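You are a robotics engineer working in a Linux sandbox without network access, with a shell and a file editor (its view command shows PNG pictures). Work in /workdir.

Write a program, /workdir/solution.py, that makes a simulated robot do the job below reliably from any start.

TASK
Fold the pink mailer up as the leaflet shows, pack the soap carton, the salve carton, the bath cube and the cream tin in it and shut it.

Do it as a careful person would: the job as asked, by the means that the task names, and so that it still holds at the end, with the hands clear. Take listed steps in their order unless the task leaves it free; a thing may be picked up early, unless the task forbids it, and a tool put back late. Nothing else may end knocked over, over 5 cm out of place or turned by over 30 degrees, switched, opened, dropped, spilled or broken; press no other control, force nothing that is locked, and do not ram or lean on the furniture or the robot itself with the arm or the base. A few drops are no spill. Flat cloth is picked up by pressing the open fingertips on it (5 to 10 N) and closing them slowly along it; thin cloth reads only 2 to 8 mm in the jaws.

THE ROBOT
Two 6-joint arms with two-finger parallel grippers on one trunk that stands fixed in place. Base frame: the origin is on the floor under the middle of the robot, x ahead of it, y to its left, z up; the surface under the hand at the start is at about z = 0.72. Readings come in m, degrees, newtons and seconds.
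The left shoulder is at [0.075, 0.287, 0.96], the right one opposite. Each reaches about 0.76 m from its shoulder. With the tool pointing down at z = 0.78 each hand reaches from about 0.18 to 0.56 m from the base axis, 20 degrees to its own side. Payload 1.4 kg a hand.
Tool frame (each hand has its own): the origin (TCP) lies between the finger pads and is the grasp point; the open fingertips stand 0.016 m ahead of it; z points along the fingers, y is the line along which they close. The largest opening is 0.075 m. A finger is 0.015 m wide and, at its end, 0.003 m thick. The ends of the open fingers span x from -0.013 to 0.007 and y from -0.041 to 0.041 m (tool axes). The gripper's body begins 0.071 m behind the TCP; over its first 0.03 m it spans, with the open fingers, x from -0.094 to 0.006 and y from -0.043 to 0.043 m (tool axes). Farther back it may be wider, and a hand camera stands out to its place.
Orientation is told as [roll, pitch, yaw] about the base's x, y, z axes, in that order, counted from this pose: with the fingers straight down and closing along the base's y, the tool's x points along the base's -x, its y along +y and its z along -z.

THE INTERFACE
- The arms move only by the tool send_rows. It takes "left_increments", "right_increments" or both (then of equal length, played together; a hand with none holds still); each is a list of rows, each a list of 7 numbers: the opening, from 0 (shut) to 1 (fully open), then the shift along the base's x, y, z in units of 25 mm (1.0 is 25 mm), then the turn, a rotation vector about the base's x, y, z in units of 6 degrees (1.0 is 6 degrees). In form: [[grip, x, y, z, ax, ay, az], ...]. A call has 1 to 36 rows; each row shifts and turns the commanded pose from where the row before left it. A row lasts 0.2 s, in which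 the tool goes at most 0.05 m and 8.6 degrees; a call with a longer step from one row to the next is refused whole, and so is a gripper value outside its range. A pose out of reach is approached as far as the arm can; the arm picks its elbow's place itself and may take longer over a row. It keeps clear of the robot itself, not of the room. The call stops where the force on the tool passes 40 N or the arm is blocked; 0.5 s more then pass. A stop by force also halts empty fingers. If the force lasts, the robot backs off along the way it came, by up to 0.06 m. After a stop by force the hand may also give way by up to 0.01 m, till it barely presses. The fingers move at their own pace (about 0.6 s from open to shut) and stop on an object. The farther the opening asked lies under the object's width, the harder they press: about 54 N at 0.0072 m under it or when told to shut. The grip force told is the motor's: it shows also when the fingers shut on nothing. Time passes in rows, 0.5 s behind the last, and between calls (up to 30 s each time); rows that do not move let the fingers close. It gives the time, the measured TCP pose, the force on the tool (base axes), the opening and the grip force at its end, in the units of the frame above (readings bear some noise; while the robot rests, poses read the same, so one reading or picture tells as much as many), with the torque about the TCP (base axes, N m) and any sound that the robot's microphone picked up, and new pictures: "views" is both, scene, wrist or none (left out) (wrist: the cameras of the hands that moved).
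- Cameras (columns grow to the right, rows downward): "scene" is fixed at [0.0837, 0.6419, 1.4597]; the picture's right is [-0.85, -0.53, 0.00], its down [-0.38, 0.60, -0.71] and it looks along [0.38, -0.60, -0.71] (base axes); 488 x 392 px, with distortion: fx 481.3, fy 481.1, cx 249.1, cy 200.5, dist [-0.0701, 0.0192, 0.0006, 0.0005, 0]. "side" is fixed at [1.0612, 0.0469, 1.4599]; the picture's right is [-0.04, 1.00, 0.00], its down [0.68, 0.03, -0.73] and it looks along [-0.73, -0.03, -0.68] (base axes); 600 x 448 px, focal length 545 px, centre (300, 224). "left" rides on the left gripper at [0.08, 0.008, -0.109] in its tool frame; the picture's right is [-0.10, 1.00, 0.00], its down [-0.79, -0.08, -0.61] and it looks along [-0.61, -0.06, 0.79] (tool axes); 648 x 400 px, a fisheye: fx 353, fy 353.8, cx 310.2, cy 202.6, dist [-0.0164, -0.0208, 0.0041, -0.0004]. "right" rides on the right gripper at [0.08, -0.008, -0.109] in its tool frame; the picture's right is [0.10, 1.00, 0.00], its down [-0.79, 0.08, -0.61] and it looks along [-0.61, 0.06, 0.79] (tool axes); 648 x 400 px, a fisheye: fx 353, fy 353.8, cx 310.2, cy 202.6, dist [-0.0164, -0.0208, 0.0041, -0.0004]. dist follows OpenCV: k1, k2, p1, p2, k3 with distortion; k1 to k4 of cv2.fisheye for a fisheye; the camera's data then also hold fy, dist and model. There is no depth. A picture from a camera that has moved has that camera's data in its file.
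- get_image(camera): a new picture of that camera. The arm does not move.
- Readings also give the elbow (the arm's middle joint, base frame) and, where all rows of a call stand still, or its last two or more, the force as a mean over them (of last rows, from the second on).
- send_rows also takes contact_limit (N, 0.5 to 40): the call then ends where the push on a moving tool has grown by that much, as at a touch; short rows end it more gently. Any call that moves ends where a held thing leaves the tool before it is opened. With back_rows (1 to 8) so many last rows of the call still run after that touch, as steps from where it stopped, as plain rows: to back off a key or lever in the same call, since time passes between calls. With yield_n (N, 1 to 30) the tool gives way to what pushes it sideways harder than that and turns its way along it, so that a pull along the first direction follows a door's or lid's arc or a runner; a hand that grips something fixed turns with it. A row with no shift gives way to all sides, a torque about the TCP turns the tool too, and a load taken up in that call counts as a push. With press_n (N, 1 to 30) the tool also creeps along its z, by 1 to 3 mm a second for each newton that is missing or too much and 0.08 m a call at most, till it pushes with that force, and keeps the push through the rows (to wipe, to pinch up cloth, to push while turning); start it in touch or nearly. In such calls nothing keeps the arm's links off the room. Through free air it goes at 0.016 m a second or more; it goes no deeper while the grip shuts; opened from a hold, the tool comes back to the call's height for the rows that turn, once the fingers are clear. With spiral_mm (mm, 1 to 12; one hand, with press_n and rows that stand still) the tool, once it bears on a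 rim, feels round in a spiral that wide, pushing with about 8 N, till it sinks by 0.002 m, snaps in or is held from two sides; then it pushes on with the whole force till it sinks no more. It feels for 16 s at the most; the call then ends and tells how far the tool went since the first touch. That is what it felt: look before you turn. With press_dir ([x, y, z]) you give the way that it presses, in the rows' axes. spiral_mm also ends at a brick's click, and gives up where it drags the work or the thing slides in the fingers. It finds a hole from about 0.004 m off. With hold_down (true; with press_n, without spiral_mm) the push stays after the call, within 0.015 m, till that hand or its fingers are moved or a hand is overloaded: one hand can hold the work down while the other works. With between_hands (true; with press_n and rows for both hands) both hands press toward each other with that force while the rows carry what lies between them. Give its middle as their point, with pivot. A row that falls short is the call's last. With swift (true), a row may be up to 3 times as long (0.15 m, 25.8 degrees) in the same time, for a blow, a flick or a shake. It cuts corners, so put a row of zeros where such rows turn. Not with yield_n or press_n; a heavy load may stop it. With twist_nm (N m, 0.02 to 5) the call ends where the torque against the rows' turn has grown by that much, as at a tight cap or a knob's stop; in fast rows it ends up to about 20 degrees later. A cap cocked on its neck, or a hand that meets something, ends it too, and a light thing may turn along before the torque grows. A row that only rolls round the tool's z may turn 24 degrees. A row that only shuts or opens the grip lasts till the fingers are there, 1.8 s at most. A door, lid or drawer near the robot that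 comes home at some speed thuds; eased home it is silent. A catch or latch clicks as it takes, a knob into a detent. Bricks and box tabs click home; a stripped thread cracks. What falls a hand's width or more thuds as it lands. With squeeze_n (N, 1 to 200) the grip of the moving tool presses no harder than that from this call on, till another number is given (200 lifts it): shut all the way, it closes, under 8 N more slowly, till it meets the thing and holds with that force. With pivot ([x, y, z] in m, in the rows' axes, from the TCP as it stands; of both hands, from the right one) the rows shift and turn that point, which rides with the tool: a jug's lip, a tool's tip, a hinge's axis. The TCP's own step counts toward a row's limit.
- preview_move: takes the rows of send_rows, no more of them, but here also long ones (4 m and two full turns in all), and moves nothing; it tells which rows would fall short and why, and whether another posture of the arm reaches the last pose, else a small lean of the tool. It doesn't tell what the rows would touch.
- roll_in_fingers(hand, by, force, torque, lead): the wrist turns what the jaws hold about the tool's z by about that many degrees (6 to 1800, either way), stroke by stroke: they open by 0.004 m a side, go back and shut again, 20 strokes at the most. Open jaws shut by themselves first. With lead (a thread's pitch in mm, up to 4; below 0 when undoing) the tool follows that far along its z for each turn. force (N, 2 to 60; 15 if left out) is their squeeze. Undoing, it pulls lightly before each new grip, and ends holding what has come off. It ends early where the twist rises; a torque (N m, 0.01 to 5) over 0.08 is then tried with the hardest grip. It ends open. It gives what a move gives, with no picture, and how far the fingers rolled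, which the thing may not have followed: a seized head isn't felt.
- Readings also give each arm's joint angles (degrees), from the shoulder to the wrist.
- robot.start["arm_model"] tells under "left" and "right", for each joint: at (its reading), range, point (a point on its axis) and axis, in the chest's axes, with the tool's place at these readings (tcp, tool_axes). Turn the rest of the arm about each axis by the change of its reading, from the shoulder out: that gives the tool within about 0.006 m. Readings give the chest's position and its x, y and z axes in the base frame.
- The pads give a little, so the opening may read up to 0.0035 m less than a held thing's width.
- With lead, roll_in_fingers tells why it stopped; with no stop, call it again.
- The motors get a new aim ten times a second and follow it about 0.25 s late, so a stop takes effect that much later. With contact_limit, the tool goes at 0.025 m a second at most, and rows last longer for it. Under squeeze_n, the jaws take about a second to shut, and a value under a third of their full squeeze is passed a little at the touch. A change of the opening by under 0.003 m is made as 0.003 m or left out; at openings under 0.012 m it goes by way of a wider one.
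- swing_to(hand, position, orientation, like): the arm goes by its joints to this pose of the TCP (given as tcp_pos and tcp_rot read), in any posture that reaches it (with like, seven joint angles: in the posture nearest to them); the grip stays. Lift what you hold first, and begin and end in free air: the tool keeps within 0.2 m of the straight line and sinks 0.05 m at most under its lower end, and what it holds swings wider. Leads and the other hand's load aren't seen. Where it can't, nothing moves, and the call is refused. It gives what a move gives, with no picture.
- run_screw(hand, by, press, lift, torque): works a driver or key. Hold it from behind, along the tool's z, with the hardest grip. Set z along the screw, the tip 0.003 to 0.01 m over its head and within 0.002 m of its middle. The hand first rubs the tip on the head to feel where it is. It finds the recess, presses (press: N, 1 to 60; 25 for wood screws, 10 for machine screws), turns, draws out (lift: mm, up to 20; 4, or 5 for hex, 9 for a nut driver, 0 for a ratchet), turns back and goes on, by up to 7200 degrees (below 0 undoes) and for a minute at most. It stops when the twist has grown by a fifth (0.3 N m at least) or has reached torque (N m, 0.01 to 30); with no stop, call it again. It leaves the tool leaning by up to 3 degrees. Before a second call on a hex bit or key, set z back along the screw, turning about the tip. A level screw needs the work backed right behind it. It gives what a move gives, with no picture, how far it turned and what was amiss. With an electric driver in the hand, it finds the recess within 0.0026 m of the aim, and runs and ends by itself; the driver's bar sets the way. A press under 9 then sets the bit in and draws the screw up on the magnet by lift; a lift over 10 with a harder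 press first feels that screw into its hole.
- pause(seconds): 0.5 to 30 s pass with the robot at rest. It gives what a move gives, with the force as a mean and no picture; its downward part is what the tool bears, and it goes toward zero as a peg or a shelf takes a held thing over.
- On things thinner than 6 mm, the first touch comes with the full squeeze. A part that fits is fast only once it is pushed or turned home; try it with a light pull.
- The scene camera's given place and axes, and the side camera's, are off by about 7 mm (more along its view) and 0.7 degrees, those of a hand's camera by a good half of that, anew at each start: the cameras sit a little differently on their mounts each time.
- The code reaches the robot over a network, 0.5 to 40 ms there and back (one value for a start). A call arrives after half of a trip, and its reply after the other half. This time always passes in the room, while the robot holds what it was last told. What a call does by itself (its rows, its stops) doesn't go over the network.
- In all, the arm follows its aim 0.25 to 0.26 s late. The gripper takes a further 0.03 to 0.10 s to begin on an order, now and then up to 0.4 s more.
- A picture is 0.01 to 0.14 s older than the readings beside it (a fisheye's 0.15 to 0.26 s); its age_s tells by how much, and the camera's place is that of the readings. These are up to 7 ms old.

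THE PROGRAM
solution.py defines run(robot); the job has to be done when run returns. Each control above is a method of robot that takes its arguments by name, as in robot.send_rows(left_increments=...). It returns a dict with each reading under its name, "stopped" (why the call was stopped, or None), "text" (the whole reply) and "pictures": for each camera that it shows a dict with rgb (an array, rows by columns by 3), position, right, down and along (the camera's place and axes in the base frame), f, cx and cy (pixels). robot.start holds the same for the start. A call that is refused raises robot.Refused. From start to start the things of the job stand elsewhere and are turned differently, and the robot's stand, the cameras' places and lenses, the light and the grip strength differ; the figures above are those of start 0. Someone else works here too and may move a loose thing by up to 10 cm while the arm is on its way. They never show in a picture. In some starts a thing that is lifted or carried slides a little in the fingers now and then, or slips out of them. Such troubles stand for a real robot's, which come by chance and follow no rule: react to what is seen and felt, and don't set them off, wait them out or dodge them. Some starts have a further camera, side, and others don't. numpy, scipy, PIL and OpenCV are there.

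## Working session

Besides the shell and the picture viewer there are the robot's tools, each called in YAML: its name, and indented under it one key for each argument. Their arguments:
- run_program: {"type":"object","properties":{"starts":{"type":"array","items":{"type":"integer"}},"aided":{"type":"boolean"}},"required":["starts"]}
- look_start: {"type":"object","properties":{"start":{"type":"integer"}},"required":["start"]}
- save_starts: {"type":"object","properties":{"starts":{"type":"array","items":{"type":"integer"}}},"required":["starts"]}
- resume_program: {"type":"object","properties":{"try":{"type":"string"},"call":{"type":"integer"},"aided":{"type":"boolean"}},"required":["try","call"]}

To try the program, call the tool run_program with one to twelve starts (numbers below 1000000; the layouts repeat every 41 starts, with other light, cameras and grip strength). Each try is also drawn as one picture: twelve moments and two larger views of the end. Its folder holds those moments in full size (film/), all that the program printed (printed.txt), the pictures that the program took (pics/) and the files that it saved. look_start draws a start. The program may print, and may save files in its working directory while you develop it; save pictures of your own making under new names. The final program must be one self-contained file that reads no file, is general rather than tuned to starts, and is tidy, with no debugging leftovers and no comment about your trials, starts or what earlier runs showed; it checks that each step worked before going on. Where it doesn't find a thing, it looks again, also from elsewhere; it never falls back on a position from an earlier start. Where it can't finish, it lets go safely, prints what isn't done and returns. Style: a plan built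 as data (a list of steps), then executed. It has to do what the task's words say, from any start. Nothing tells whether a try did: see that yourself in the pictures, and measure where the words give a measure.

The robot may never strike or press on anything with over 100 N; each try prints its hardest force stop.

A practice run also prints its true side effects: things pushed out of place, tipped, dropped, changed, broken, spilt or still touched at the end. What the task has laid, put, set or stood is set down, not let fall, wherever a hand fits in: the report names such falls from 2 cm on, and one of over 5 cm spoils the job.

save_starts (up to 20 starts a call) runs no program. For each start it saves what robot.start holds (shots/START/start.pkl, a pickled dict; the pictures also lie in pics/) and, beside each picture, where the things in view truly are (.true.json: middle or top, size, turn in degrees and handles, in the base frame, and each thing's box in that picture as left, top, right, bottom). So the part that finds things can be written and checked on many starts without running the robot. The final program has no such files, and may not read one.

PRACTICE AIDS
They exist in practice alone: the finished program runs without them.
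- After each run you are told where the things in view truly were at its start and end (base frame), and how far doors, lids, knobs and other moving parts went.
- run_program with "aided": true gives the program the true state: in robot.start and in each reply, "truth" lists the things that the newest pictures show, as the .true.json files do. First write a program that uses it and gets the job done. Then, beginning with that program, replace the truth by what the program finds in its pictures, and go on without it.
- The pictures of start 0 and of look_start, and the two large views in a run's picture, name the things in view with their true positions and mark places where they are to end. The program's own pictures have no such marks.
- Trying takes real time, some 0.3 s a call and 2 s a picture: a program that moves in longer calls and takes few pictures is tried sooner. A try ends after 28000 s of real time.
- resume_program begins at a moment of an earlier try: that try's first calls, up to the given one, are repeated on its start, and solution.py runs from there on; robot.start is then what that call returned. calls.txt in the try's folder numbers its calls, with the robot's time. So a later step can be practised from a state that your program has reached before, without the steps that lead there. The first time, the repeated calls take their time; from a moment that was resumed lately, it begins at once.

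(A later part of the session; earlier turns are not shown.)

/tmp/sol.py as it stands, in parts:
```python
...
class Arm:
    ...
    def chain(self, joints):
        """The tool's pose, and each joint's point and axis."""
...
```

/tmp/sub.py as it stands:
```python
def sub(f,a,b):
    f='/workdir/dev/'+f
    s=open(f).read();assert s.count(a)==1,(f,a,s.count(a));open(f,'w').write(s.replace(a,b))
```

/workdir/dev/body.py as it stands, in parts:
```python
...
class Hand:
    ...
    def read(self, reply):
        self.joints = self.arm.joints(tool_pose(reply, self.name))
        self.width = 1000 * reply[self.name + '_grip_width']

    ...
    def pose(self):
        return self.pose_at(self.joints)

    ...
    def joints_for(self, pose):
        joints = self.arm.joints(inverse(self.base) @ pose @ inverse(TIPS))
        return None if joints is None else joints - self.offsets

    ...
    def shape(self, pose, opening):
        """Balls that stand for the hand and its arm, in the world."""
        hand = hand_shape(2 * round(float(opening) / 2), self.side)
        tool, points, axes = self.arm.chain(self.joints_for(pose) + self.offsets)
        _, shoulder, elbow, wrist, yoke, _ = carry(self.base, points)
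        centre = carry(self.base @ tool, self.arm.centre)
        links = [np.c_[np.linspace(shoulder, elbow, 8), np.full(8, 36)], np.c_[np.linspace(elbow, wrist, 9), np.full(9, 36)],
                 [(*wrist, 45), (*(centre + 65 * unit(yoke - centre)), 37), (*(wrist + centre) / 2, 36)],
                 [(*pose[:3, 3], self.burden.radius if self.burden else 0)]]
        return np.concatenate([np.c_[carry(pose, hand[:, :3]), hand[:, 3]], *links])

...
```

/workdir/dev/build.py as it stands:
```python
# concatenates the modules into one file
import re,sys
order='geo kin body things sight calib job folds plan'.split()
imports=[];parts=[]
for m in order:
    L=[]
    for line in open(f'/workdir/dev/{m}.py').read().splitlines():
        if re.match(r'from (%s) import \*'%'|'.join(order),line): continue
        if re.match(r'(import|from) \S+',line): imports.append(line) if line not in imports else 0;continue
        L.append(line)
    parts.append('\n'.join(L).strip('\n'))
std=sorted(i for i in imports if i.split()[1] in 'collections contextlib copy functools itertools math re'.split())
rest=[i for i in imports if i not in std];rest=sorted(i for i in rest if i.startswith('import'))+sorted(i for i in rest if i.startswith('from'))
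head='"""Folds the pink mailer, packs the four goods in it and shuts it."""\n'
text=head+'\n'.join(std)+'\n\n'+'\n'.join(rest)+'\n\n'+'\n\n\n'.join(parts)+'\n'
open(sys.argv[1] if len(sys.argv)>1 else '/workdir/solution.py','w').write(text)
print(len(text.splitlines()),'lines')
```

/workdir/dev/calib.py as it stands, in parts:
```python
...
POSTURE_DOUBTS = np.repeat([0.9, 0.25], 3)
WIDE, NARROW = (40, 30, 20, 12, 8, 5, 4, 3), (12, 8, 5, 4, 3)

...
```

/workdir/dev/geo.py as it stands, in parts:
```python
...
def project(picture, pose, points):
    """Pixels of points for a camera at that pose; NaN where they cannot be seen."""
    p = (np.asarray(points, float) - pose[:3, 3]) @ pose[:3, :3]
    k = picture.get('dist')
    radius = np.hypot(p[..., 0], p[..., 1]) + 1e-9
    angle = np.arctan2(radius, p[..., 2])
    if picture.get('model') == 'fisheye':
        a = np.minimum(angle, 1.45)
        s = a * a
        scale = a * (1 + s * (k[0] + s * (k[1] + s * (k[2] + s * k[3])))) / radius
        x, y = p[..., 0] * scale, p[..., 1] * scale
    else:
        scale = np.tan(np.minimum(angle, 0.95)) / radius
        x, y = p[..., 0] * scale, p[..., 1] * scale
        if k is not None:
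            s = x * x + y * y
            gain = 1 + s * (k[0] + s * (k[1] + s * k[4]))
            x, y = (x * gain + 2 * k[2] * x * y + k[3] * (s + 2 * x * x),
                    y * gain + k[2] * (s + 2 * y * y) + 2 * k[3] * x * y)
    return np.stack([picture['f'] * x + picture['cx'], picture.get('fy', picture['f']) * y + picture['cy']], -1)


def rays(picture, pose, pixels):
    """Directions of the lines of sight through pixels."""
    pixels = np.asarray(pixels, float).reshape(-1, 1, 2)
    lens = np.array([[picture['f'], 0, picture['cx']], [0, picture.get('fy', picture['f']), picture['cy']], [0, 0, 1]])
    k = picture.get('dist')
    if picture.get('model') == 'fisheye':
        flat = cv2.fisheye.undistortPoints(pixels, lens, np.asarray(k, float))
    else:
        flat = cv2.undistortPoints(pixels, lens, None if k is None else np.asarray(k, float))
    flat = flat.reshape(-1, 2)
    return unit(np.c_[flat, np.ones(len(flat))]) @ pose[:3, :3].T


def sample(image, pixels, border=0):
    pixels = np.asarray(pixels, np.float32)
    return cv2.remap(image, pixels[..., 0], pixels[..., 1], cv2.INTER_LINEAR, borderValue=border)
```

```bash
cd /workdir/dev; cat sight.py
```

```text
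from things import *

# ---------------------------------------------------------------- seeing
# Colours are told by red = log(R / G), blue = log(B / G) and the brightest channel;
# for the goods, the camera's cast is first taken out by means of the green mat.

COLOURS = {
    'mailer': (lambda r, b, light: (r > 0.11) & (b > -0.1 - 0.15 * r) & (b < 0.1) & (light > np.where(r > 0.33, 48, 75)), (1, -1, 0)),
    'mat': (lambda r, b, light: (r < -0.04) & (b < -0.06) & (b > -0.31) & (light > 30), None),
    'soap carton': (lambda r, b, light: (r < 0.03) & (r > -0.3) & (b < -0.33) & (light > 50), (0.6, 0.6, -1)),
    'salve carton': (lambda r, b, light: (r > 0.03) & (b < -0.3 - 0.7 * r) & (light > 80), (1, 0, -0.8)),
    'bath cube': (lambda r, b, light: (r > 0.05) & (b > 0.09) & (light > np.where((r > 0.2) & (b > 0.12), 20, 60)), (0.3, -1, 0.8)),
    'cream tin': (lambda r, b, light: (r < 0.02) & (b > 0.05) & (light > 70), (0, -0.4, 1)),
}
GOODS = tuple(COLOURS)[2:]
MAT_TINT = (-0.14, -0.19)


class View:
    """A picture, its camera's pose in the world and how well that is known (mm, degrees)."""

    def __init__(self, picture, pose, doubt, balls=(), hand=None):
        self.picture, self.pose, self.doubt, self.hand, self.screen = picture, pose, doubt, hand, None
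        self.grain = 1.25 * max(pose[2, 3], 150) / picture['f']
        self.rgb = picture['rgb'].astype(np.float32)
        soft = cv2.GaussianBlur(self.rgb, (0, 0), 0.8)
        logs, light = np.log(soft + 6), soft.max(-1)
        tint = np.stack([logs[..., 0] - logs[..., 1], logs[..., 2] - logs[..., 1]])
        self.masks = {name: COLOURS[name][0](*tint, light) for name in ('mailer', 'mat')}
        mat = self.masks['mat'] & (light > 60)
        if mat.sum() > 3000:
            tint -= (np.median(tint[:, mat], axis=1) - MAT_TINT)[:, None, None]
        self.masks.update({name: COLOURS[name][0](*tint, light) for name in GOODS})
        robot = (light < 85).astype(np.uint8)
        for *centre, radius in balls:
            far = np.linalg.norm(centre - pose[:3, 3])
            if (centre - pose[:3, 3]) @ pose[:3, 2] > 0.4 * far:
                cv2.circle(robot, self.pixels(centre).astype(int).tolist(), int(picture['f'] * (1.8 * radius + 14) / far), 1, -1)
        self.robot, self.glare, self.known = robot > 0, soft.min(-1) > 200, {}

    def corrected(self, by):
        view = copy.copy(self)
        view.pose = shifted(self.pose, by)
        return view

    def pixels(self, points):
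        return project(self.picture, self.pose, points)

    def evidence(self, name):
        """1 where a thing shows, -1 where it does not, 0 where something may hide it."""
        if name not in self.known:
            hidden = self.robot & ~self.masks['mat'] | np.any([self.masks[other] for other in GOODS], 0)
            if name in GOODS:
                hidden |= self.glare | (self.screen is not None and self.draw(self.screen, backs=True) > 0)
            self.known[name] = np.where(self.masks[name], 1, np.where(hidden, 0, -1)).astype(np.float32)
        return self.known[name]

    def draw(self, thing, backs=False):
        """The thing's silhouette; with backs, only of the panels that turn their outside to the camera."""
        mask = np.zeros(self.rgb.shape[:2], np.uint8)
        form, poses = thing.form, thing.part_poses
        corners = np.round(16 * self.pixels(thing.place(form.loops, form.loop_part))).astype(np.int32)
        for (part, _), loop in zip(form.faces, np.split(corners, form.loop_ends)):
            if not backs or (self.pose - poses[part])[:3, 3] @ poses[part, :3, 2] < 0:
                cv2.fillPoly(mask, [loop], 255, shift=4)
        return mask

    def agreement(self, thing):
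        """The areas (square mm) in the thing's outline that show it, and that show something else."""
        inside = self.evidence(thing.name)[self.draw(thing) > 0]
        return self.grain ** 2 * np.array([np.count_nonzero(inside > 0), np.count_nonzero(inside < 0)])

    def match_edges(self, thing, reach):
        """The rim points on the thing's outline, its normals there, and the pixels where the picture has that edge."""
        form = thing.form
        rim = thing.place(form.rim, form.rim_part)
        spots = self.pixels(rim)
        along = unit(self.pixels(thing.place(form.rim + form.along, form.rim_part)) - spots)
        normals = np.c_[along[:, 1], -along[:, 0]]
        ahead, behind, far_ahead, far_behind = sample(
            self.draw(thing), spots + np.array([1.5, -1.5, 4, -4])[:, None, None] * normals, 128)
        normals[ahead > behind] *= -1
        twins = self.pixels(thing.place(form.rim + np.outer(form.across, Z), form.rim_part))
        keep = np.flatnonzero((np.minimum(ahead, behind) < 60) & (np.maximum(ahead, behind) > 200)
                              & (np.minimum(far_ahead, far_behind) < 30) & (((twins - spots) * normals).sum(1) <= 0))
        if not len(keep):
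            return keep, rim[keep], normals[keep], spots[keep]
        steps = np.arange(-reach - 3, reach + 3.1, 0.5)
        line = spots[keep, None] + steps[:, None] * normals[keep, None]
        signal = sample(self.rgb @ np.array(COLOURS[thing.name][1], np.float32), line)
        shows = sample(self.evidence(thing.name), line)
        drop = np.where((shows[:, :-12] > 0.5) & (shows[:, 12:] < -0.5), signal[:, 4:-8] - signal[:, 8:-4], 0)
        steps, rows = steps[6:-6], np.arange(len(keep))
        best = (np.minimum(drop, 0.2 * drop + 24) / (1 + (steps / reach) ** 2)).argmax(1)
        window = np.clip(best[:, None] + np.arange(-3, 4), 0, len(steps) - 1)
        weights = np.maximum(drop[rows[:, None], window] - 0.5 * drop[rows, best][:, None], 0) + 1e-9
        found = spots[keep] + ((weights * steps[window]).sum(1) / weights.sum(1))[:, None] * normals[keep]
        strong = drop[rows, best] > 10
        return keep[strong], rim[keep[strong]], normals[keep[strong]], found[strong]

    def equations(self, thing, reach):
        """How far the outline is off at each edge point, and how that changes with the thing and with the camera."""
        reach = max(3, round(reach / self.grain))
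        index, points, normals, found = self.match_edges(thing, reach)
        spots, form = self.pixels(points), thing.form
        slope = np.stack([((self.pixels(points + 0.1 * axis) - spots) * normals).sum(1) / 0.1 for axis in (X, Y, Z)], 1)

        def turning(centre):
            return np.radians(np.cross(points - centre, slope))

        columns = [slope[:, 0], slope[:, 1], turning(thing.pose[:3, 3])[:, 2]]
        for number, crease in enumerate(form.creases):
            (_, point, axis, _), pose = form.parts[crease], thing.part_poses[number + 1]
            columns.append(turning(carry(pose, (*point, CARD / 2))) @ pose[:3, :3] @ axis
                           * form.carries[form.rim_part[index], number])
        misses = ((found - spots) * normals).sum(1)
        weights = 0.7 / np.sqrt(1 + (5 * misses / reach) ** 2) / max(1.0, reach / 8)
        return (weights[:, None] * np.stack(columns, 1), -weights[:, None] * np.c_[slope, turning(self.pose[:3, 3])],
                weights * misses)


def shifted(pose, six):
    """A pose moved along and turned about the world's axes, round its own origin."""
    return frame(turn(six[3:]) @ pose[:3, :3], pose[:3, 3] + six[:3])


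def fit(thing, views, doubt, reaches):
    """Fits a thing's outline to the pictures, within the doubts on its x, y, yaw and creases and on the cameras.

    Gives the thing, each camera's correction, and the inverse covariance of all that.
    """
    count = len(doubt)
    prior = 1 / np.concatenate([doubt] + [np.repeat(view.doubt, 3) for view in views]) ** 2
    change, now = np.zeros(len(prior)), thing
    for reach in reaches:
        normal, pull = np.diag(prior), -prior * change
        for number, view in enumerate(views):
            own = np.r_[:count, count + 6 * number:count + 6 * number + 6]
            by_thing, by_camera, misses = view.corrected(change[own[count:]]).equations(now, reach)
            slopes = np.c_[by_thing, by_camera]
            normal[np.ix_(own, own)] += slopes.T @ slopes
            pull[own] += slopes.T @ misses
        change += np.linalg.solve(normal, pull)
        now = thing.changed(shifted(thing.pose, np.r_[change[:2], 0, 0, 0, change[2]]),
                            {name: thing.angles[name] + by for name, by in zip(thing.form.creases, change[3:count])})
    return now, change[count:].reshape(-1, 6), normal


def agreement(thing, views):
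    return sum(view.agreement(thing) for view in views)


def merit(thing, views):
    return agreement(thing, views) @ [1, -1] / len(views)


CELL = 5.0
GROUND = np.stack(np.meshgrid(np.arange(100, 900, CELL), np.arange(-650, 650, CELL), indexing='ij'), -1)


def from_above(views, image, height):
    """Each view's image laid out on the level plane at that height."""
    plane = np.dstack([GROUND, np.full(GROUND.shape[:2], height)])
    return np.array([sample(image(view), view.pixels(plane)) for view in views])


def search(thing, views, yaws, allowed=1.0):
    """The thing at the place on the table where the pictures show most of it."""
    local = carry(inverse(thing.pose), thing.points)
    base = thing.pose[2, 3]
    levels = np.round(local[:, 2] / 20) * 20
    layers = {level: from_above(views, lambda view: view.evidence(thing.name), base + level).sum(0)
              for level in np.unique(levels)}
    if thing.name in GOODS:
        layers = {level: layer - 0.7 * cv2.blur(layer, (19, 19)) for level, layer in layers.items()}
    half, best = int(np.hypot(*local[:, :2].T).max() / CELL) + 1, []
    for yaw in yaws:
        cells = np.round(carry(on_table(0, 0, yaw), local)[:, :2] / CELL).astype(int) + half
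        score = 0
        for level, layer in layers.items():
            kernel = np.zeros((2 * half + 1, 2 * half + 1), np.float32)
            np.add.at(kernel, tuple(cells[levels == level].T), 1)
            score = score + cv2.filter2D(layer, -1, kernel, borderType=cv2.BORDER_CONSTANT)
        score = np.where(allowed, score, -1e9)
        best.append((score.max(), yaw, *GROUND[np.unravel_index(score.argmax(), score.shape)]))
    _, yaw, x, y = max(best)
    return thing.changed(on_table(x, y, yaw, base))


def near(point, radius):
    return np.linalg.norm(GROUND - point[:2], axis=-1) < radius


def try_angles(thing, views, loose):
    """The thing with the loose creases bent, up to their limits, as suits the pictures best; in doubt they stay."""
    for crease, most in loose.items():
        options = [thing] + [thing.changed(angles={crease: angle}) for angle in range(-10, min(most, 130) + 1, 10)]
        thing = max(options, key=lambda option: merit(option, views) - 60 * (option is not options[0])
                    - abs(option.angles[crease] - options[0].angles[crease]))
    return thing


def follow(expected, views, loose, locked):
    """Fits the mailer near where it is expected, or anywhere if it is not there. Gives it and the cameras' corrections."""
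    doubt = [12, 12, 5] + [25 if crease in loose else 0.3 if crease in locked else 3 for crease in BLANK.creases]

    def settle(guess, rounds):
        guess = fit(guess, views, np.minimum(doubt, 12), (20, 14, 10))[0]
        for _ in range(rounds):
            guess = try_angles(guess, views, loose)
        guess = guess.changed(angles={name: angle for name, angle in expected.angles.items() if name not in loose})
        return fit(guess, views, doubt, (14, 10, 7, 5, 4, 3, 3))[:2]

    found = settle(expected, 0)
    if loose:
        tried = settle(expected, 1)
        found = tried if merit(tried[0], views) > merit(found[0], views) + 30 else found
    right, wrong = agreement(found[0], views)
    if wrong > 0.06 * right:
        yaws = yaw_of(expected.pose) + np.arange(-60, 61, 5)
        guesses = search(expected, views, yaws, near(expected.pose[:3, 3], 150)), try_angles(expected, views, loose)
        best = max((settle(guess, 2) for guess in guesses), key=lambda result: merit(result[0], views))
        if merit(best[0], views) > merit(found[0], views) + 0.02 * right / len(views):
            return best
    return found


# Each item's forms: as it should lie, and fallen on its side.
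FORMS = {
    'soap carton': (solid(62, 42, 20), solid(62, 20, 42)),
    'salve carton': (solid(68, 22, 20),),
    'bath cube': (solid(36, 36, 22), solid(36, 22, 36)),
    'cream tin': (solid(44, 0, 19), solid(40, 19, 42)),
}


def find_item(name, forms, views, allowed):
    """The item, in that of its forms which suits, where the pictures show it within that part of the table; or None."""
    found = []
    for form in forms:
        item = search(Thing(name, form, np.eye(4)), views, range(0, form.period, 15), allowed)
        item, corrections, _ = fit(item, views, [10, 10, 15 if form.period > 15 else 0.01], (10, 7, 5, 4, 3, 3))
        areas = np.array([view.corrected(by).agreement(item) for view, by in zip(views, corrections)])
        shown = (areas[:, 0] > 250) & (areas[:, 0] > areas[:, 1])
        missed = (areas[:, 1] > 500) & (areas[:, 1] > 4 * areas[:, 0])
        if shown.sum() > missed.sum():
            found.append((areas.sum(0) @ [1, -1] * (1.1 if form is FORMS[name][0] else 1), item))
    return max(found, key=lambda option: option[0])[1] if found else None


def map_table(views, blank):
    """The mat's near edge, where the free room behind the blank ends, and the mat's right and left edge."""
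    mat = from_above(views, lambda view: view.masks['mat'].astype(np.float32), 0).sum(0) > 0.5
    free = mat.astype(np.uint8)
    for x, y in np.round((blank.points[:, :2] - GROUND[0, 0]) / CELL).astype(int):
        cv2.circle(free, (int(y), int(x)), 3, 1, -1)
    labels = cv2.connectedComponents(cv2.morphologyEx(free, cv2.MORPH_OPEN, np.ones((5, 5))))[1]
    row, column = np.round((blank.pose[:2, 3] - GROUND[0, 0]) / CELL).astype(int)
    free = labels == labels[row, column]
    xs, ys, mat = GROUND[:, 0, 0], GROUND[0, :, 1], mat & free
    begins = np.percentile(xs[mat.argmax(0)][mat.any(0)], 30)
    right, left = ys[mat.sum(0) > 20][[0, -1]]
    free = cv2.morphologyEx(free.astype(np.uint8), cv2.MORPH_CLOSE, np.ones((15, 15)))
    free[-1] = 0
    ends = xs[row + free[row:].argmin(0)][np.abs(ys - blank.pose[1, 3]) < 160]
    return begins, np.percentile(ends, 25), right, left
```

```bash
cd /workdir/dev; cat > /tmp/e.py <<'EOF'
exec(open('/tmp/sub.py').read())
s=open('geo.py').read();a=s.index('def rays(');b=s.index('def sample(');open('geo.py','w').write(s[:a]+s[b:])
sub('geo.py','"""Pixels of points for a camera at that pose; NaN where they cannot be seen."""','"""Pixels of points for a camera at that pose."""')
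sub('calib.py','WIDE, NARROW = (40, 30, 20, 12, 8, 5, 4, 3), (12, 8, 5, 4, 3)','WIDE = (40, 30, 20, 12, 8, 5, 4, 3)')
sub('body.py','''        tool, points, axes = self.arm.chain(self.joints_for(pose) + self.offsets)''','''        tool, points, _ = self.arm.chain(self.joints_for(pose) + self.offsets)''')
EOF
python3 /tmp/e.py; python3 dry.py 7; python3 build.py; cp ../solution.py /workdir/dev/sol_v2.py; cd ..; python3 -c "import solution"; head -20 solution.py
```

```text
7 [474. 115. -64.] 350.0 [398.  74. -64.]l [ 382.  105. -115.]l [410. -20. -94.]l 0 D 1 D 2 Asa Acr D 3 4 5 6 7 8 9 10 11 12 | t 926 n 322 p 203 cpu 57
2203 lines
"""Folds the pink mailer, packs the four goods in it and shuts it."""
import collections
import contextlib
import copy
import functools
import itertools
import math
import re

import cv2
import numpy as np
from scipy.optimize import least_squares
from scipy.spatial import cKDTree
from scipy.spatial.distance import cdist
from scipy.spatial.transform import Rotation

# ---------------------------------------------------------------- geometry
# Lengths are in millimetres and angles in degrees throughout.

DOWN = np.diag([-1.0, 1.0, -1.0])
```

run_program:
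  starts: [34,35,36,38,39,40,41,43,45,48,50,53]

```text
start 34: the program ran to its end; ended at 1124 s after 602 calls; force stops 0; side effects: none; picture: runs/133_start34/film.png
truly, at the start (base frame, m): pink mailer middle [0.447, 0.029, 0.721], turned -117.0 degrees; soap carton middle [0.422, 0.41, 0.73], turned -80.0 degrees; pink mailer inside top [0.45, 0.027, 0.723], turned -117.0 degrees; salve carton middle [0.424, -0.246, 0.73], turned -72.0 degrees; bath cube middle [0.502, 0.405, 0.731], turned -79.0 degrees; cream tin middle [0.521, -0.237, 0.729], turned -115.0 degrees; pink mailer right front ear middle [0.32, -0.04, 0.721], turned to -0.0 degrees (shut 90.0, open 0.0); pink mailer right wall top middle [0.374, -0.113, 0.721], turned to 0.0 degrees (shut 90.0, open 0.0); pink mailer right inner wall middle [0.36, -0.142, 0.721], turned to 0.0 degrees (shut 90.0, open 0.0); pink mailer right outer wall middle [0.389, -0.085, 0.721], turned to -0.0 degrees (shut 90.0, open 0.0); pink mailer left front ear middle [0.427, 0.172, 0.721], turned to -0.0 degrees (shut 90.0, open 0.0); pink mailer front wall middle [0.373, 0.067, 0.721], turned to 0.0 degrees (shut 90.0, open 0.0); pink mailer right back ear middle [0.466, -0.113, 0.721], turned to 0.0 degrees (shut 90.0, open 0.0); pink mailer left outer wall middle [0.504, 0.143, 0.721], turned to -0.0 degrees (shut 90.0, open 0.0); pink mailer left wall top middle [0.519, 0.172, 0.721], turned to 0.0 degrees (shut 90.0, open 0.0); pink mailer left inner wall middle [0.533, 0.2, 0.721], turned to 0.0 degrees (shut 90.0, open 0.0)
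truly, at the end (base frame, m): pink mailer right wall top middle [0.41, -0.122, 0.779], turned to 94.1 degrees (shut 90.0, open 0.0); pink mailer left wall top middle [0.428, 0.067, 0.779], turned to 93.8 degrees (shut 90.0, open 0.0); pink mailer right outer wall middle [0.409, -0.125, 0.751], turned to 89.6 degrees (shut 90.0, open 0.0); pink mailer left outer wall middle [0.428, 0.071, 0.751], turned to 89.5 degrees (shut 90.0, open 0.0); pink mailer right inner wall middle [0.41, -0.119, 0.751], turned to 85.9 degrees (shut 90.0, open 0.0); pink mailer right lid wing middle [0.412, -0.109, 0.757], turned to 103.2 degrees (shut 90.0, open 0.0); pink mailer left inner wall middle [0.428, 0.064, 0.751], turned to 85.5 degrees (shut 90.0, open 0.0); pink mailer left lid wing middle [0.427, 0.054, 0.757], turned to 103.2 degrees (shut 90.0, open 0.0); pink mailer lid middle [0.419, -0.027, 0.777], turned to 91.3 degrees (shut 90.0, open 0.0); pink mailer back wall middle [0.472, -0.033, 0.751], turned to 91.2 degrees (shut 90.0, open 0.0); pink mailer front wall middle [0.365, -0.022, 0.75], turned to 89.2 degrees (shut 90.0, open 0.0)
truly, parts that move: pink mailer right front ear turns from 90 (shut) to 0 (open) degrees: -0 at the start, -9.6 to 163.6 on the way, 89.5 at the end; pink mailer right wall top turns from 90 (shut) to 0 (open) degrees: 0 at the start, -0.5 to 111.3 on the way, 94.1 at the end; pink mailer right inner wall turns from 90 (shut) to 0 (open) degrees: 0 at the start, 0 to 106.5 on the way, 85.9 at the end; pink mailer right outer wall turns from 90 (shut) to 0 (open) degrees: -0 at the start, -0.1 to 91 on the way, 89.6 at the end; pink mailer left front ear turns from 90 (shut) to 0 (open) degrees: -0 at the start, -35.5 to 157 on the way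, 89.5 at the end; pink mailer front wall turns from 90 (shut) to 0 (open) degrees: 0 at the start, 0 to 146.4 on the way, 89.2 at the end; pink mailer right back ear turns from 90 (shut) to 0 (open) degrees: 0 at the start, -1.2 to 157.9 on the way, 89.5 at the end; pink mailer left outer wall turns from 90 (shut) to 0 (open) degrees: -0 at the start, -0 to 90.4 on the way, 89.5 at the end

start 35: the program ran to its end; ended at 1124 s after 594 calls; force stops 0; side effects: none; picture: runs/133_start35/film.png
truly, at the start (base frame, m): pink mailer middle [0.364, 0.185, 0.721], turned -116.0 degrees; soap carton middle [0.323, 0.445, 0.73], turned -76.0 degrees; pink mailer inside top [0.368, 0.183, 0.723], turned -116.0 degrees; salve carton middle [0.311, -0.194, 0.73], turned -123.0 degrees; bath cube middle [0.394, 0.445, 0.731], turned -90.0 degrees; cream tin middle [0.424, -0.171, 0.729], turned -117.0 degrees; pink mailer right inner wall middle [0.281, 0.012, 0.721], turned to 0.0 degrees (shut 90.0, open 0.0); pink mailer right wall top middle [0.295, 0.041, 0.721], turned to 0.0 degrees (shut 90.0, open 0.0); pink mailer left front ear middle [0.342, 0.327, 0.721], turned to -0.0 degrees (shut 90.0, open 0.0); pink mailer right outer wall middle [0.309, 0.07, 0.721], turned to -0.0 degrees (shut 90.0, open 0.0); pink mailer front wall middle [0.289, 0.221, 0.721], turned to 0.0 degrees (shut 90.0, open 0.0); pink mailer right back ear middle [0.386, 0.043, 0.721], turned to 0.0 degrees (shut 90.0, open 0.0); pink mailer right front ear middle [0.239, 0.113, 0.721], turned to -0.0 degrees (shut 90.0, open 0.0); pink mailer left outer wall middle [0.419, 0.3, 0.721], turned to -0.0 degrees (shut 90.0, open 0.0); pink mailer left wall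 top middle [0.433, 0.329, 0.721], turned to 0.0 degrees (shut 90.0, open 0.0); pink mailer left inner wall middle [0.447, 0.358, 0.721], turned to 0.0 degrees (shut 90.0, open 0.0)
truly, at the end (base frame, m): pink mailer middle [0.4, -0.012, 0.721], turned -90.0 degrees; pink mailer left wall top middle [0.401, 0.083, 0.779], turned to 93.7 degrees (shut 90.0, open 0.0); pink mailer right wall top middle [0.399, -0.107, 0.779], turned to 92.7 degrees (shut 90.0, open 0.0); pink mailer left outer wall middle [0.401, 0.087, 0.751], turned to 89.5 degrees (shut 90.0, open 0.0); pink mailer right outer wall middle [0.399, -0.11, 0.751], turned to 89.5 degrees (shut 90.0, open 0.0); pink mailer left inner wall middle [0.401, 0.08, 0.751], turned to 85.6 degrees (shut 90.0, open 0.0); pink mailer right inner wall middle [0.399, -0.103, 0.751], turned to 86.6 degrees (shut 90.0, open 0.0); pink mailer left lid wing middle [0.401, 0.07, 0.757], turned to 103.2 degrees (shut 90.0, open 0.0); pink mailer right lid wing middle [0.4, -0.094, 0.757], turned to 103.2 degrees (shut 90.0, open 0.0); pink mailer lid middle [0.4, -0.012, 0.777], turned to 91.2 degrees (shut 90.0, open 0.0); pink mailer front wall middle [0.345, -0.011, 0.75], turned to 89.1 degrees (shut 90.0, open 0.0); pink mailer back wall middle [0.453, -0.012, 0.751], turned to 91.3 degrees (shut 90.0, open 0.0)
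truly, parts that move: pink mailer right inner wall turns from 90 (shut) to 0 (open) degrees: 0 at the start, 0 to 109.9 on the way, 86.6 at the end; pink mailer right wall top turns from 90 (shut) to 0 (open) degrees: 0 at the start, -0.4 to 98.7 on the way, 92.7 at the end; pink mailer left front ear turns from 90 (shut) to 0 (open) degrees: -0 at the start, -35.4 to 161.9 on the way, 89.5 at the end; pink mailer right outer wall turns from 90 (shut) to 0 (open) degrees: -0 at the start, -0.1 to 90.4 on the way, 89.5 at the end; pink mailer front wall turns from 90 (shut) to 0 (open) degrees: 0 at the start, 0 to 148.5 on the way, 89.1 at the end; pink mailer right back ear turns from 90 (shut) to 0 (open) degrees: 0 at the start, -29.9 to 156.3 on the way, 89.5 at the end; pink mailer right front ear turns from 90 (shut) to 0 (open) degrees: -0 at the start, -12.6 to 159.5 on the way, 89.5 at the end; pink mailer left outer wall turns from 90 (shut) to 0 (open) degrees: -0 at the start, -0.1 to 90.4 on the way, 89.5 at the end

start 36: the program ran to its end; ended at 1134 s after 607 calls; force stops 0; side effects: none; picture: runs/133_start36/film.png
truly, at the start (base frame, m): pink mailer middle [0.393, -0.002, 0.721], turned -104.0 degrees; soap carton middle [0.34, 0.325, 0.73], turned -70.0 degrees; pink mailer inside top [0.397, -0.003, 0.723], turned -104.0 degrees; salve carton middle [0.344, -0.314, 0.73], turned -108.0 degrees; bath cube middle [0.444, 0.35, 0.731], turned -82.0 degrees; cream tin middle [0.478, -0.275, 0.729], turned -73.0 degrees; pink mailer left front ear middle [0.342, 0.132, 0.721], turned to -0.0 degrees (shut 90.0, open 0.0); pink mailer front wall middle [0.313, 0.017, 0.721], turned to 0.0 degrees (shut 90.0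, open 0.0); pink mailer left outer wall middle [0.424, 0.122, 0.721], turned to -0.0 degrees (shut 90.0, open 0.0); pink mailer left wall top middle [0.431, 0.153, 0.721], turned to 0.0 degrees (shut 90.0, open 0.0); pink mailer left inner wall middle [0.439, 0.184, 0.721], turned to 0.0 degrees (shut 90.0, open 0.0); pink mailer right front ear middle [0.286, -0.098, 0.721], turned to -0.0 degrees (shut 90.0, open 0.0); pink mailer right outer wall middle [0.363, -0.126, 0.721], turned to -0.0 degrees (shut 90.0, open 0.0); pink mailer right wall top middle [0.355, -0.158, 0.721], turned to 0.0 degrees (shut 90.0, open 0.0); pink mailer left back ear middle [0.501, 0.093, 0.721], turned to 0.0 degrees (shut 90.0, open 0.0); pink mailer right inner wall middle [0.347, -0.188, 0.721], turned to 0.0 degrees (shut 90.0, open 0.0)
truly, at the end (base frame, m): pink mailer left wall top middle [0.414, 0.052, 0.779], turned to 93.7 degrees (shut 90.0, open 0.0); pink mailer right wall top middle [0.385, -0.136, 0.779], turned to 93.1 degrees (shut 90.0, open 0.0); pink mailer left outer wall middle [0.414, 0.055, 0.751], turned to 89.5 degrees (shut 90.0, open 0.0); pink mailer right outer wall middle [0.385, -0.14, 0.751], turned to 89.5 degrees (shut 90.0, open 0.0); pink mailer left inner wall middle [0.413, 0.048, 0.751], turned to 85.6 degrees (shut 90.0, open 0.0); pink mailer left lid wing middle [0.412, 0.039, 0.757], turned to 103.3 degrees (shut 90.0, open 0.0); pink mailer right inner wall middle [0.386, -0.132, 0.751], turned to 86.2 degrees (shut 90.0, open 0.0); pink mailer right lid wing middle [0.388, -0.123, 0.757], turned to 103.2 degrees (shut 90.0, open 0.0); pink mailer lid middle [0.4, -0.042, 0.777], turned to 91.3 degrees (shut 90.0, open 0.0); pink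 mailer front wall middle [0.346, -0.034, 0.75], turned to 89.2 degrees (shut 90.0, open 0.0); pink mailer back wall middle [0.452, -0.05, 0.751], turned to 91.3 degrees (shut 90.0, open 0.0); mailer leaflet middle [0.82, 0.02, 0.853], turned -90.0 degrees
truly, parts that move: pink mailer left front ear turns from 90 (shut) to 0 (open) degrees: -0 at the start, -35.1 to 159.4 on the way, 89.5 at the end; pink mailer front wall turns from 90 (shut) to 0 (open) degrees: 0 at the start, -0.1 to 148.6 on the way, 89.2 at the end; pink mailer left outer wall turns from 90 (shut) to 0 (open) degrees: -0 at the start, -0.1 to 90.4 on the way, 89.5 at the end; pink mailer left wall top turns from 90 (shut) to 0 (open) degrees: 0 at the start, -0.4 to 98.5 on the way, 93.7 at the end; pink mailer left inner wall turns from 90 (shut) to 0 (open) degrees: 0 at the start, 0 to 108.5 on the way, 85.6 at the end; pink mailer right front ear turns from 90 (shut) to 0 (open) degrees: -0 at the start, -12.7 to 163.8 on the way, 89.5 at the end; pink mailer right outer wall turns from 90 (shut) to 0 (open) degrees: -0 at the start, -0.1 to 90.4 on the way, 89.5 at the end; pink mailer right wall top turns from 90 (shut) to 0 (open) degrees: 0 at the start, -0.4 to 99.1 on the way, 93.1 at the end

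start 38: the program ran to its end; ended at 1378 s after 740 calls; force stops 0; side effects: none; picture: runs/133_start38/film.png
truly, at the start (base frame, m): pink mailer middle [0.421, -0.086, 0.721], turned -63.0 degrees; soap carton middle [0.391, 0.264, 0.73], turned -111.0 degrees; pink mailer inside top [0.425, -0.084, 0.723], turned -63.0 degrees; salve carton middle [0.342, -0.422, 0.73], turned -60.0 degrees; bath cube middle [0.458, 0.235, 0.731], turned -89.0 degrees; cream tin middle [0.455, -0.38, 0.729], turned -82.0 degrees; pink mailer left inner wall middle [0.333, 0.084, 0.721], turned to 0.0 degrees (shut 90.0, open 0.0); pink mailer left wall top middle [0.348, 0.056, 0.721], turned to 0.0 degrees (shut 90.0, open 0.0); pink mailer left outer wall middle [0.362, 0.027, 0.721], turned to -0.0 degrees (shut 90.0, open 0.0); pink mailer right front ear middle [0.403, -0.229, 0.721], turned to -0.0 degrees (shut 90.0, open 0.0); pink mailer front wall middle [0.348, -0.124, 0.721], turned to 0.0 degrees (shut 90.0, open 0.0); pink mailer left front ear middle [0.294, -0.018, 0.721], turned to -0.0 degrees (shut 90.0, open 0.0); pink mailer left back ear middle [0.439, 0.057, 0.721], turned to 0.0 degrees (shut 90.0, open 0.0); pink mailer right outer wall middle [0.48, -0.199, 0.721], turned to -0.0 degrees (shut 90.0, open 0.0); pink mailer right wall top middle [0.494, -0.228, 0.721], turned to 0.0 degrees (shut 90.0, open 0.0); pink mailer right inner wall middle [0.509, -0.256, 0.721], turned to 0.0 degrees (shut 90.0, open 0.0)
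truly, at the end (base frame, m): pink mailer middle [0.406, -0.037, 0.721], turned -95.0 degrees; pink mailer right wall top middle [0.397, -0.131, 0.779], turned to 93.3 degrees (shut 90.0, open 0.0); pink mailer left wall top middle [0.415, 0.058, 0.779], turned to 92.6 degrees (shut 90.0, open 0.0); pink mailer right outer wall middle [0.396, -0.135, 0.751], turned to 89.5 degrees (shut 90.0, open 0.0); pink mailer left outer wall middle [0.415, 0.062, 0.751], turned to 89.5 degrees (shut 90.0, open 0.0); pink mailer right inner wall middle [0.397, -0.127, 0.751], turned to 86.0 degrees (shut 90.0, open 0.0); pink mailer right lid wing middle [0.399, -0.118, 0.756], turned to 103.2 degrees (shut 90.0, open 0.0); pink mailer left inner wall middle [0.414, 0.054, 0.751], turned to 86.7 degrees (shut 90.0, open 0.0); pink mailer left lid wing middle [0.414, 0.045, 0.757], turned to 103.2 degrees (shut 90.0, open 0.0); pink mailer lid middle [0.406, -0.037, 0.777], turned to 91.2 degrees (shut 90.0, open 0.0); pink mailer back wall middle [0.459, -0.042, 0.751], turned to 91.3 degrees (shut 90.0, open 0.0); pink mailer front wall middle [0.352, -0.031, 0.75], turned to 89.1 degrees (shut 90.0, open 0.0); mailer leaflet middle [0.82, -0.08, 0.853], turned -90.0 degrees
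truly, parts that move: pink mailer left inner wall turns from 90 (shut) to 0 (open) degrees: 0 at the start, 0 to 108.7 on the way, 86.7 at the end; pink mailer left wall top turns from 90 (shut) to 0 (open) degrees: 0 at the start, -0.5 to 99.3 on the way, 92.6 at the end; pink mailer left outer wall turns from 90 (shut) to 0 (open) degrees: -0 at the start, -0 to 90.4 on the way, 89.5 at the end; pink mailer right front ear turns from 90 (shut) to 0 (open) degrees: -0 at the start, -34.3 to 161.3 on the way, 89.5 at the end; pink mailer front wall turns from 90 (shut) to 0 (open) degrees: 0 at the start, 0 to 148.3 on the way, 89.1 at the end; pink mailer left front ear turns from 90 (shut) to 0 (open) degrees: -0 at the start, -12.7 to 158.9 on the way, 89.5 at the end; pink mailer left back ear turns from 90 (shut) to 0 (open) degrees: 0 at the start, -1.3 to 153.5 on the way, 89.5 at the end; pink mailer right outer wall turns from 90 (shut) to 0 (open) degrees: -0 at the start, -0.1 to 90.4 on the way, 89.5 at the end
pack the bath cube: the mailer has moved
pack the cream tin: a move was stopped: stopped in row 6 (right hand): the held thing left the tool; the commanded pose is now the measured one

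start 39: the program ran to its end; ended at 1176 s after 639 calls; force stops 0; side effects: none; picture: runs/133_start39/film.png
truly, at the start (base frame, m): pink mailer middle [0.444, 0.026, 0.721], turned -50.0 degrees; soap carton middle [0.384, 0.348, 0.73], turned -96.0 degrees; pink mailer inside top [0.447, 0.028, 0.723], turned -50.0 degrees; salve carton middle [0.401, -0.278, 0.73], turned -63.0 degrees; bath cube middle [0.506, 0.397, 0.731], turned -94.0 degrees; cream tin middle [0.49, -0.246, 0.729], turned -96.0 degrees; pink mailer front wall middle [0.38, -0.027, 0.721], turned to 0.0 degrees (shut 90.0, open 0.0); pink mailer left inner wall middle [0.322, 0.173, 0.721], turned to 0.0 degrees (shut 90.0, open 0.0); pink mailer left wall top middle [0.342, 0.149, 0.721], turned to 0.0 degrees (shut 90.0, open 0.0); pink mailer right front ear middle [0.457, -0.117, 0.721], turned to -0.0 degrees (shut 90.0, open 0.0); pink mailer left front ear middle [0.306, 0.065, 0.721], turned to -0.0 degrees (shut 90.0, open 0.0); pink mailer left outer wall middle [0.363, 0.124, 0.721], turned to -0.0 degrees (shut 90.0, open 0.0); pink mailer left back ear middle [0.431, 0.169, 0.721], turned to 0.0 degrees (shut 90.0, open 0.0); pink mailer right outer wall middle [0.526, -0.072, 0.721], turned to -0.0 degrees (shut 90.0, open 0.0); pink mailer left lid wing middle [0.502, 0.215, 0.721], turned to 0.0 degrees (shut 90.0, open 0.0); pink mailer right wall top middle [0.546, -0.097, 0.721], turned to 0.0 degrees (shut 90.0, open 0.0)
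truly, at the end (base frame, m): pink mailer left wall top middle [0.417, 0.054, 0.779], turned to 93.8 degrees (shut 90.0, open 0.0); pink mailer right wall top middle [0.404, -0.136, 0.779], turned to 92.8 degrees (shut 90.0, open 0.0); pink mailer left outer wall middle [0.417, 0.057, 0.751], turned to 89.5 degrees (shut 90.0, open 0.0); pink mailer right outer wall middle [0.403, -0.139, 0.751], turned to 89.5 degrees (shut 90.0, open 0.0); pink mailer left inner wall middle [0.416, 0.05, 0.751], turned to 85.5 degrees (shut 90.0, open 0.0); pink mailer left lid wing middle [0.416, 0.041, 0.757], turned to 103.3 degrees (shut 90.0, open 0.0); pink mailer right inner wall middle [0.404, -0.132, 0.751], turned to 86.4 degrees (shut 90.0, open 0.0); pink mailer right lid wing middle [0.405, -0.123, 0.757], turned to 103.2 degrees (shut 90.0, open 0.0); pink mailer lid middle [0.41, -0.041, 0.777], turned to 91.3 degrees (shut 90.0, open 0.0); pink mailer front wall middle [0.356, -0.037, 0.75], turned to 89.2 degrees (shut 90.0, open 0.0); pink mailer back wall middle [0.463, -0.045, 0.751], turned to 91.2 degrees (shut 90.0, open 0.0)
truly, parts that move: pink mailer front wall turns from 90 (shut) to 0 (open) degrees: 0 at the start, 0 to 146.8 on the way, 89.2 at the end; pink mailer left inner wall turns from 90 (shut) to 0 (open) degrees: 0 at the start, 0 to 108.3 on the way, 85.5 at the end; pink mailer left wall top turns from 90 (shut) to 0 (open) degrees: 0 at the start, -0.4 to 99.1 on the way, 93.8 at the end; pink mailer right front ear turns from 90 (shut) to 0 (open) degrees: -0 at the start, -10.2 to 162.8 on the way, 89.5 at the end; pink mailer left front ear turns from 90 (shut) to 0 (open) degrees: -0 at the start, -36.2 to 162.5 on the way, 89.5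 at the end; pink mailer left outer wall turns from 90 (shut) to 0 (open) degrees: -0 at the start, -0.4 to 90.4 on the way, 89.5 at the end; pink mailer left back ear turns from 90 (shut) to 0 (open) degrees: 0 at the start, -28.8 to 155.3 on the way, 89.5 at the end; pink mailer right outer wall turns from 90 (shut) to 0 (open) degrees: -0 at the start, -0 to 90.4 on the way, 89.5 at the end
raise the front wall: the front ear is not in the fingers

start 40: the program ran to its end; ended at 1203 s after 632 calls; force stops 0; side effects: none; picture: runs/133_start40/film.png
truly, at the start (base frame, m): pink mailer middle [0.36, 0.106, 0.721], turned -107.0 degrees; soap carton middle [0.282, 0.343, 0.73], turned -92.0 degrees; pink mailer inside top [0.364, 0.105, 0.723], turned -107.0 degrees; salve carton middle [0.289, -0.228, 0.73], turned -78.0 degrees; bath cube middle [0.403, 0.393, 0.731], turned -93.0 degrees; cream tin middle [0.395, -0.27, 0.729], turned -86.0 degrees; pink mailer left front ear middle [0.316, 0.243, 0.721], turned to -0.0 degrees (shut 90.0, open 0.0); pink mailer left outer wall middle [0.397, 0.228, 0.721], turned to -0.0 degrees (shut 90.0, open 0.0); pink mailer left wall top middle [0.406, 0.259, 0.721], turned to 0.0 degrees (shut 90.0, open 0.0); pink mailer left inner wall middle [0.415, 0.29, 0.721], turned to 0.0 degrees (shut 90.0, open 0.0); pink mailer front wall middle [0.281, 0.13, 0.721], turned to 0.0 degrees (shut 90.0, open 0.0); pink mailer right wall top middle [0.315, -0.047, 0.721], turned to 0.0 degrees (shut 90.0, open 0.0); pink mailer right inner wall middle [0.305, -0.078, 0.721], turned to 0.0 degrees (shut 90.0, open 0.0); pink mailer right outer wall middle [0.324, -0.016, 0.721], turned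 to -0.0 degrees (shut 90.0, open 0.0); pink mailer right front ear middle [0.248, 0.016, 0.721], turned to -0.0 degrees (shut 90.0, open 0.0); pink mailer left back ear middle [0.472, 0.196, 0.721], turned to 0.0 degrees (shut 90.0, open 0.0)
truly, at the end (base frame, m): pink mailer left wall top middle [0.421, 0.062, 0.779], turned to 93.5 degrees (shut 90.0, open 0.0); pink mailer right wall top middle [0.401, -0.127, 0.779], turned to 93.4 degrees (shut 90.0, open 0.0); pink mailer left outer wall middle [0.421, 0.066, 0.751], turned to 89.5 degrees (shut 90.0, open 0.0); pink mailer right outer wall middle [0.401, -0.13, 0.751], turned to 89.5 degrees (shut 90.0, open 0.0); pink mailer left inner wall middle [0.42, 0.059, 0.751], turned to 85.8 degrees (shut 90.0, open 0.0); pink mailer left lid wing middle [0.42, 0.049, 0.757], turned to 103.3 degrees (shut 90.0, open 0.0); pink mailer right inner wall middle [0.402, -0.123, 0.751], turned to 85.9 degrees (shut 90.0, open 0.0); pink mailer right lid wing middle [0.403, -0.114, 0.757], turned to 103.3 degrees (shut 90.0, open 0.0); pink mailer lid middle [0.411, -0.032, 0.777], turned to 91.3 degrees (shut 90.0, open 0.0); pink mailer back wall middle [0.464, -0.038, 0.751], turned to 91.3 degrees (shut 90.0, open 0.0); pink mailer front wall middle [0.357, -0.027, 0.75], turned to 89.2 degrees (shut 90.0, open 0.0); mailer leaflet middle [0.77, 0.07, 0.853], turned -90.0 degrees
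truly, parts that move: pink mailer left front ear turns from 90 (shut) to 0 (open) degrees: -0 at the start, -36.2 to 157.3 on the way, 89.5 at the end; pink mailer left outer wall turns from 90 (shut) to 0 (open) degrees: -0 at the start, -0 to 90.4 on the way, 89.5 at the end; pink mailer left wall top turns from 90 (shut) to 0 (open) degrees: 0 at the start, -0.4 to 106.1 on the way, 93.5 at the end; pink mailer left inner wall turns from 90 (shut) to 0 (open) degrees: 0 at the start, 0 to 108.2 on the way, 85.8 at the end; pink mailer front wall turns from 90 (shut) to 0 (open) degrees: 0 at the start, 0 to 146.4 on the way, 89.2 at the end; pink mailer right wall top turns from 90 (shut) to 0 (open) degrees: 0 at the start, -1.3 to 106.1 on the way, 93.4 at the end; pink mailer right inner wall turns from 90 (shut) to 0 (open) degrees: 0 at the start, 0 to 111 on the way, 85.9 at the end; pink mailer right outer wall turns from 90 (shut) to 0 (open) degrees: -0 at the start, -0.1 to 90.4 on the way, 89.5 at the end
pack the soap carton: the left hand cannot reach [257. 331.  54.]

start 41: the program ran to its end; ended at 294 s after 162 calls; force stops 0; side effects: none; picture: runs/133_start41/film.png
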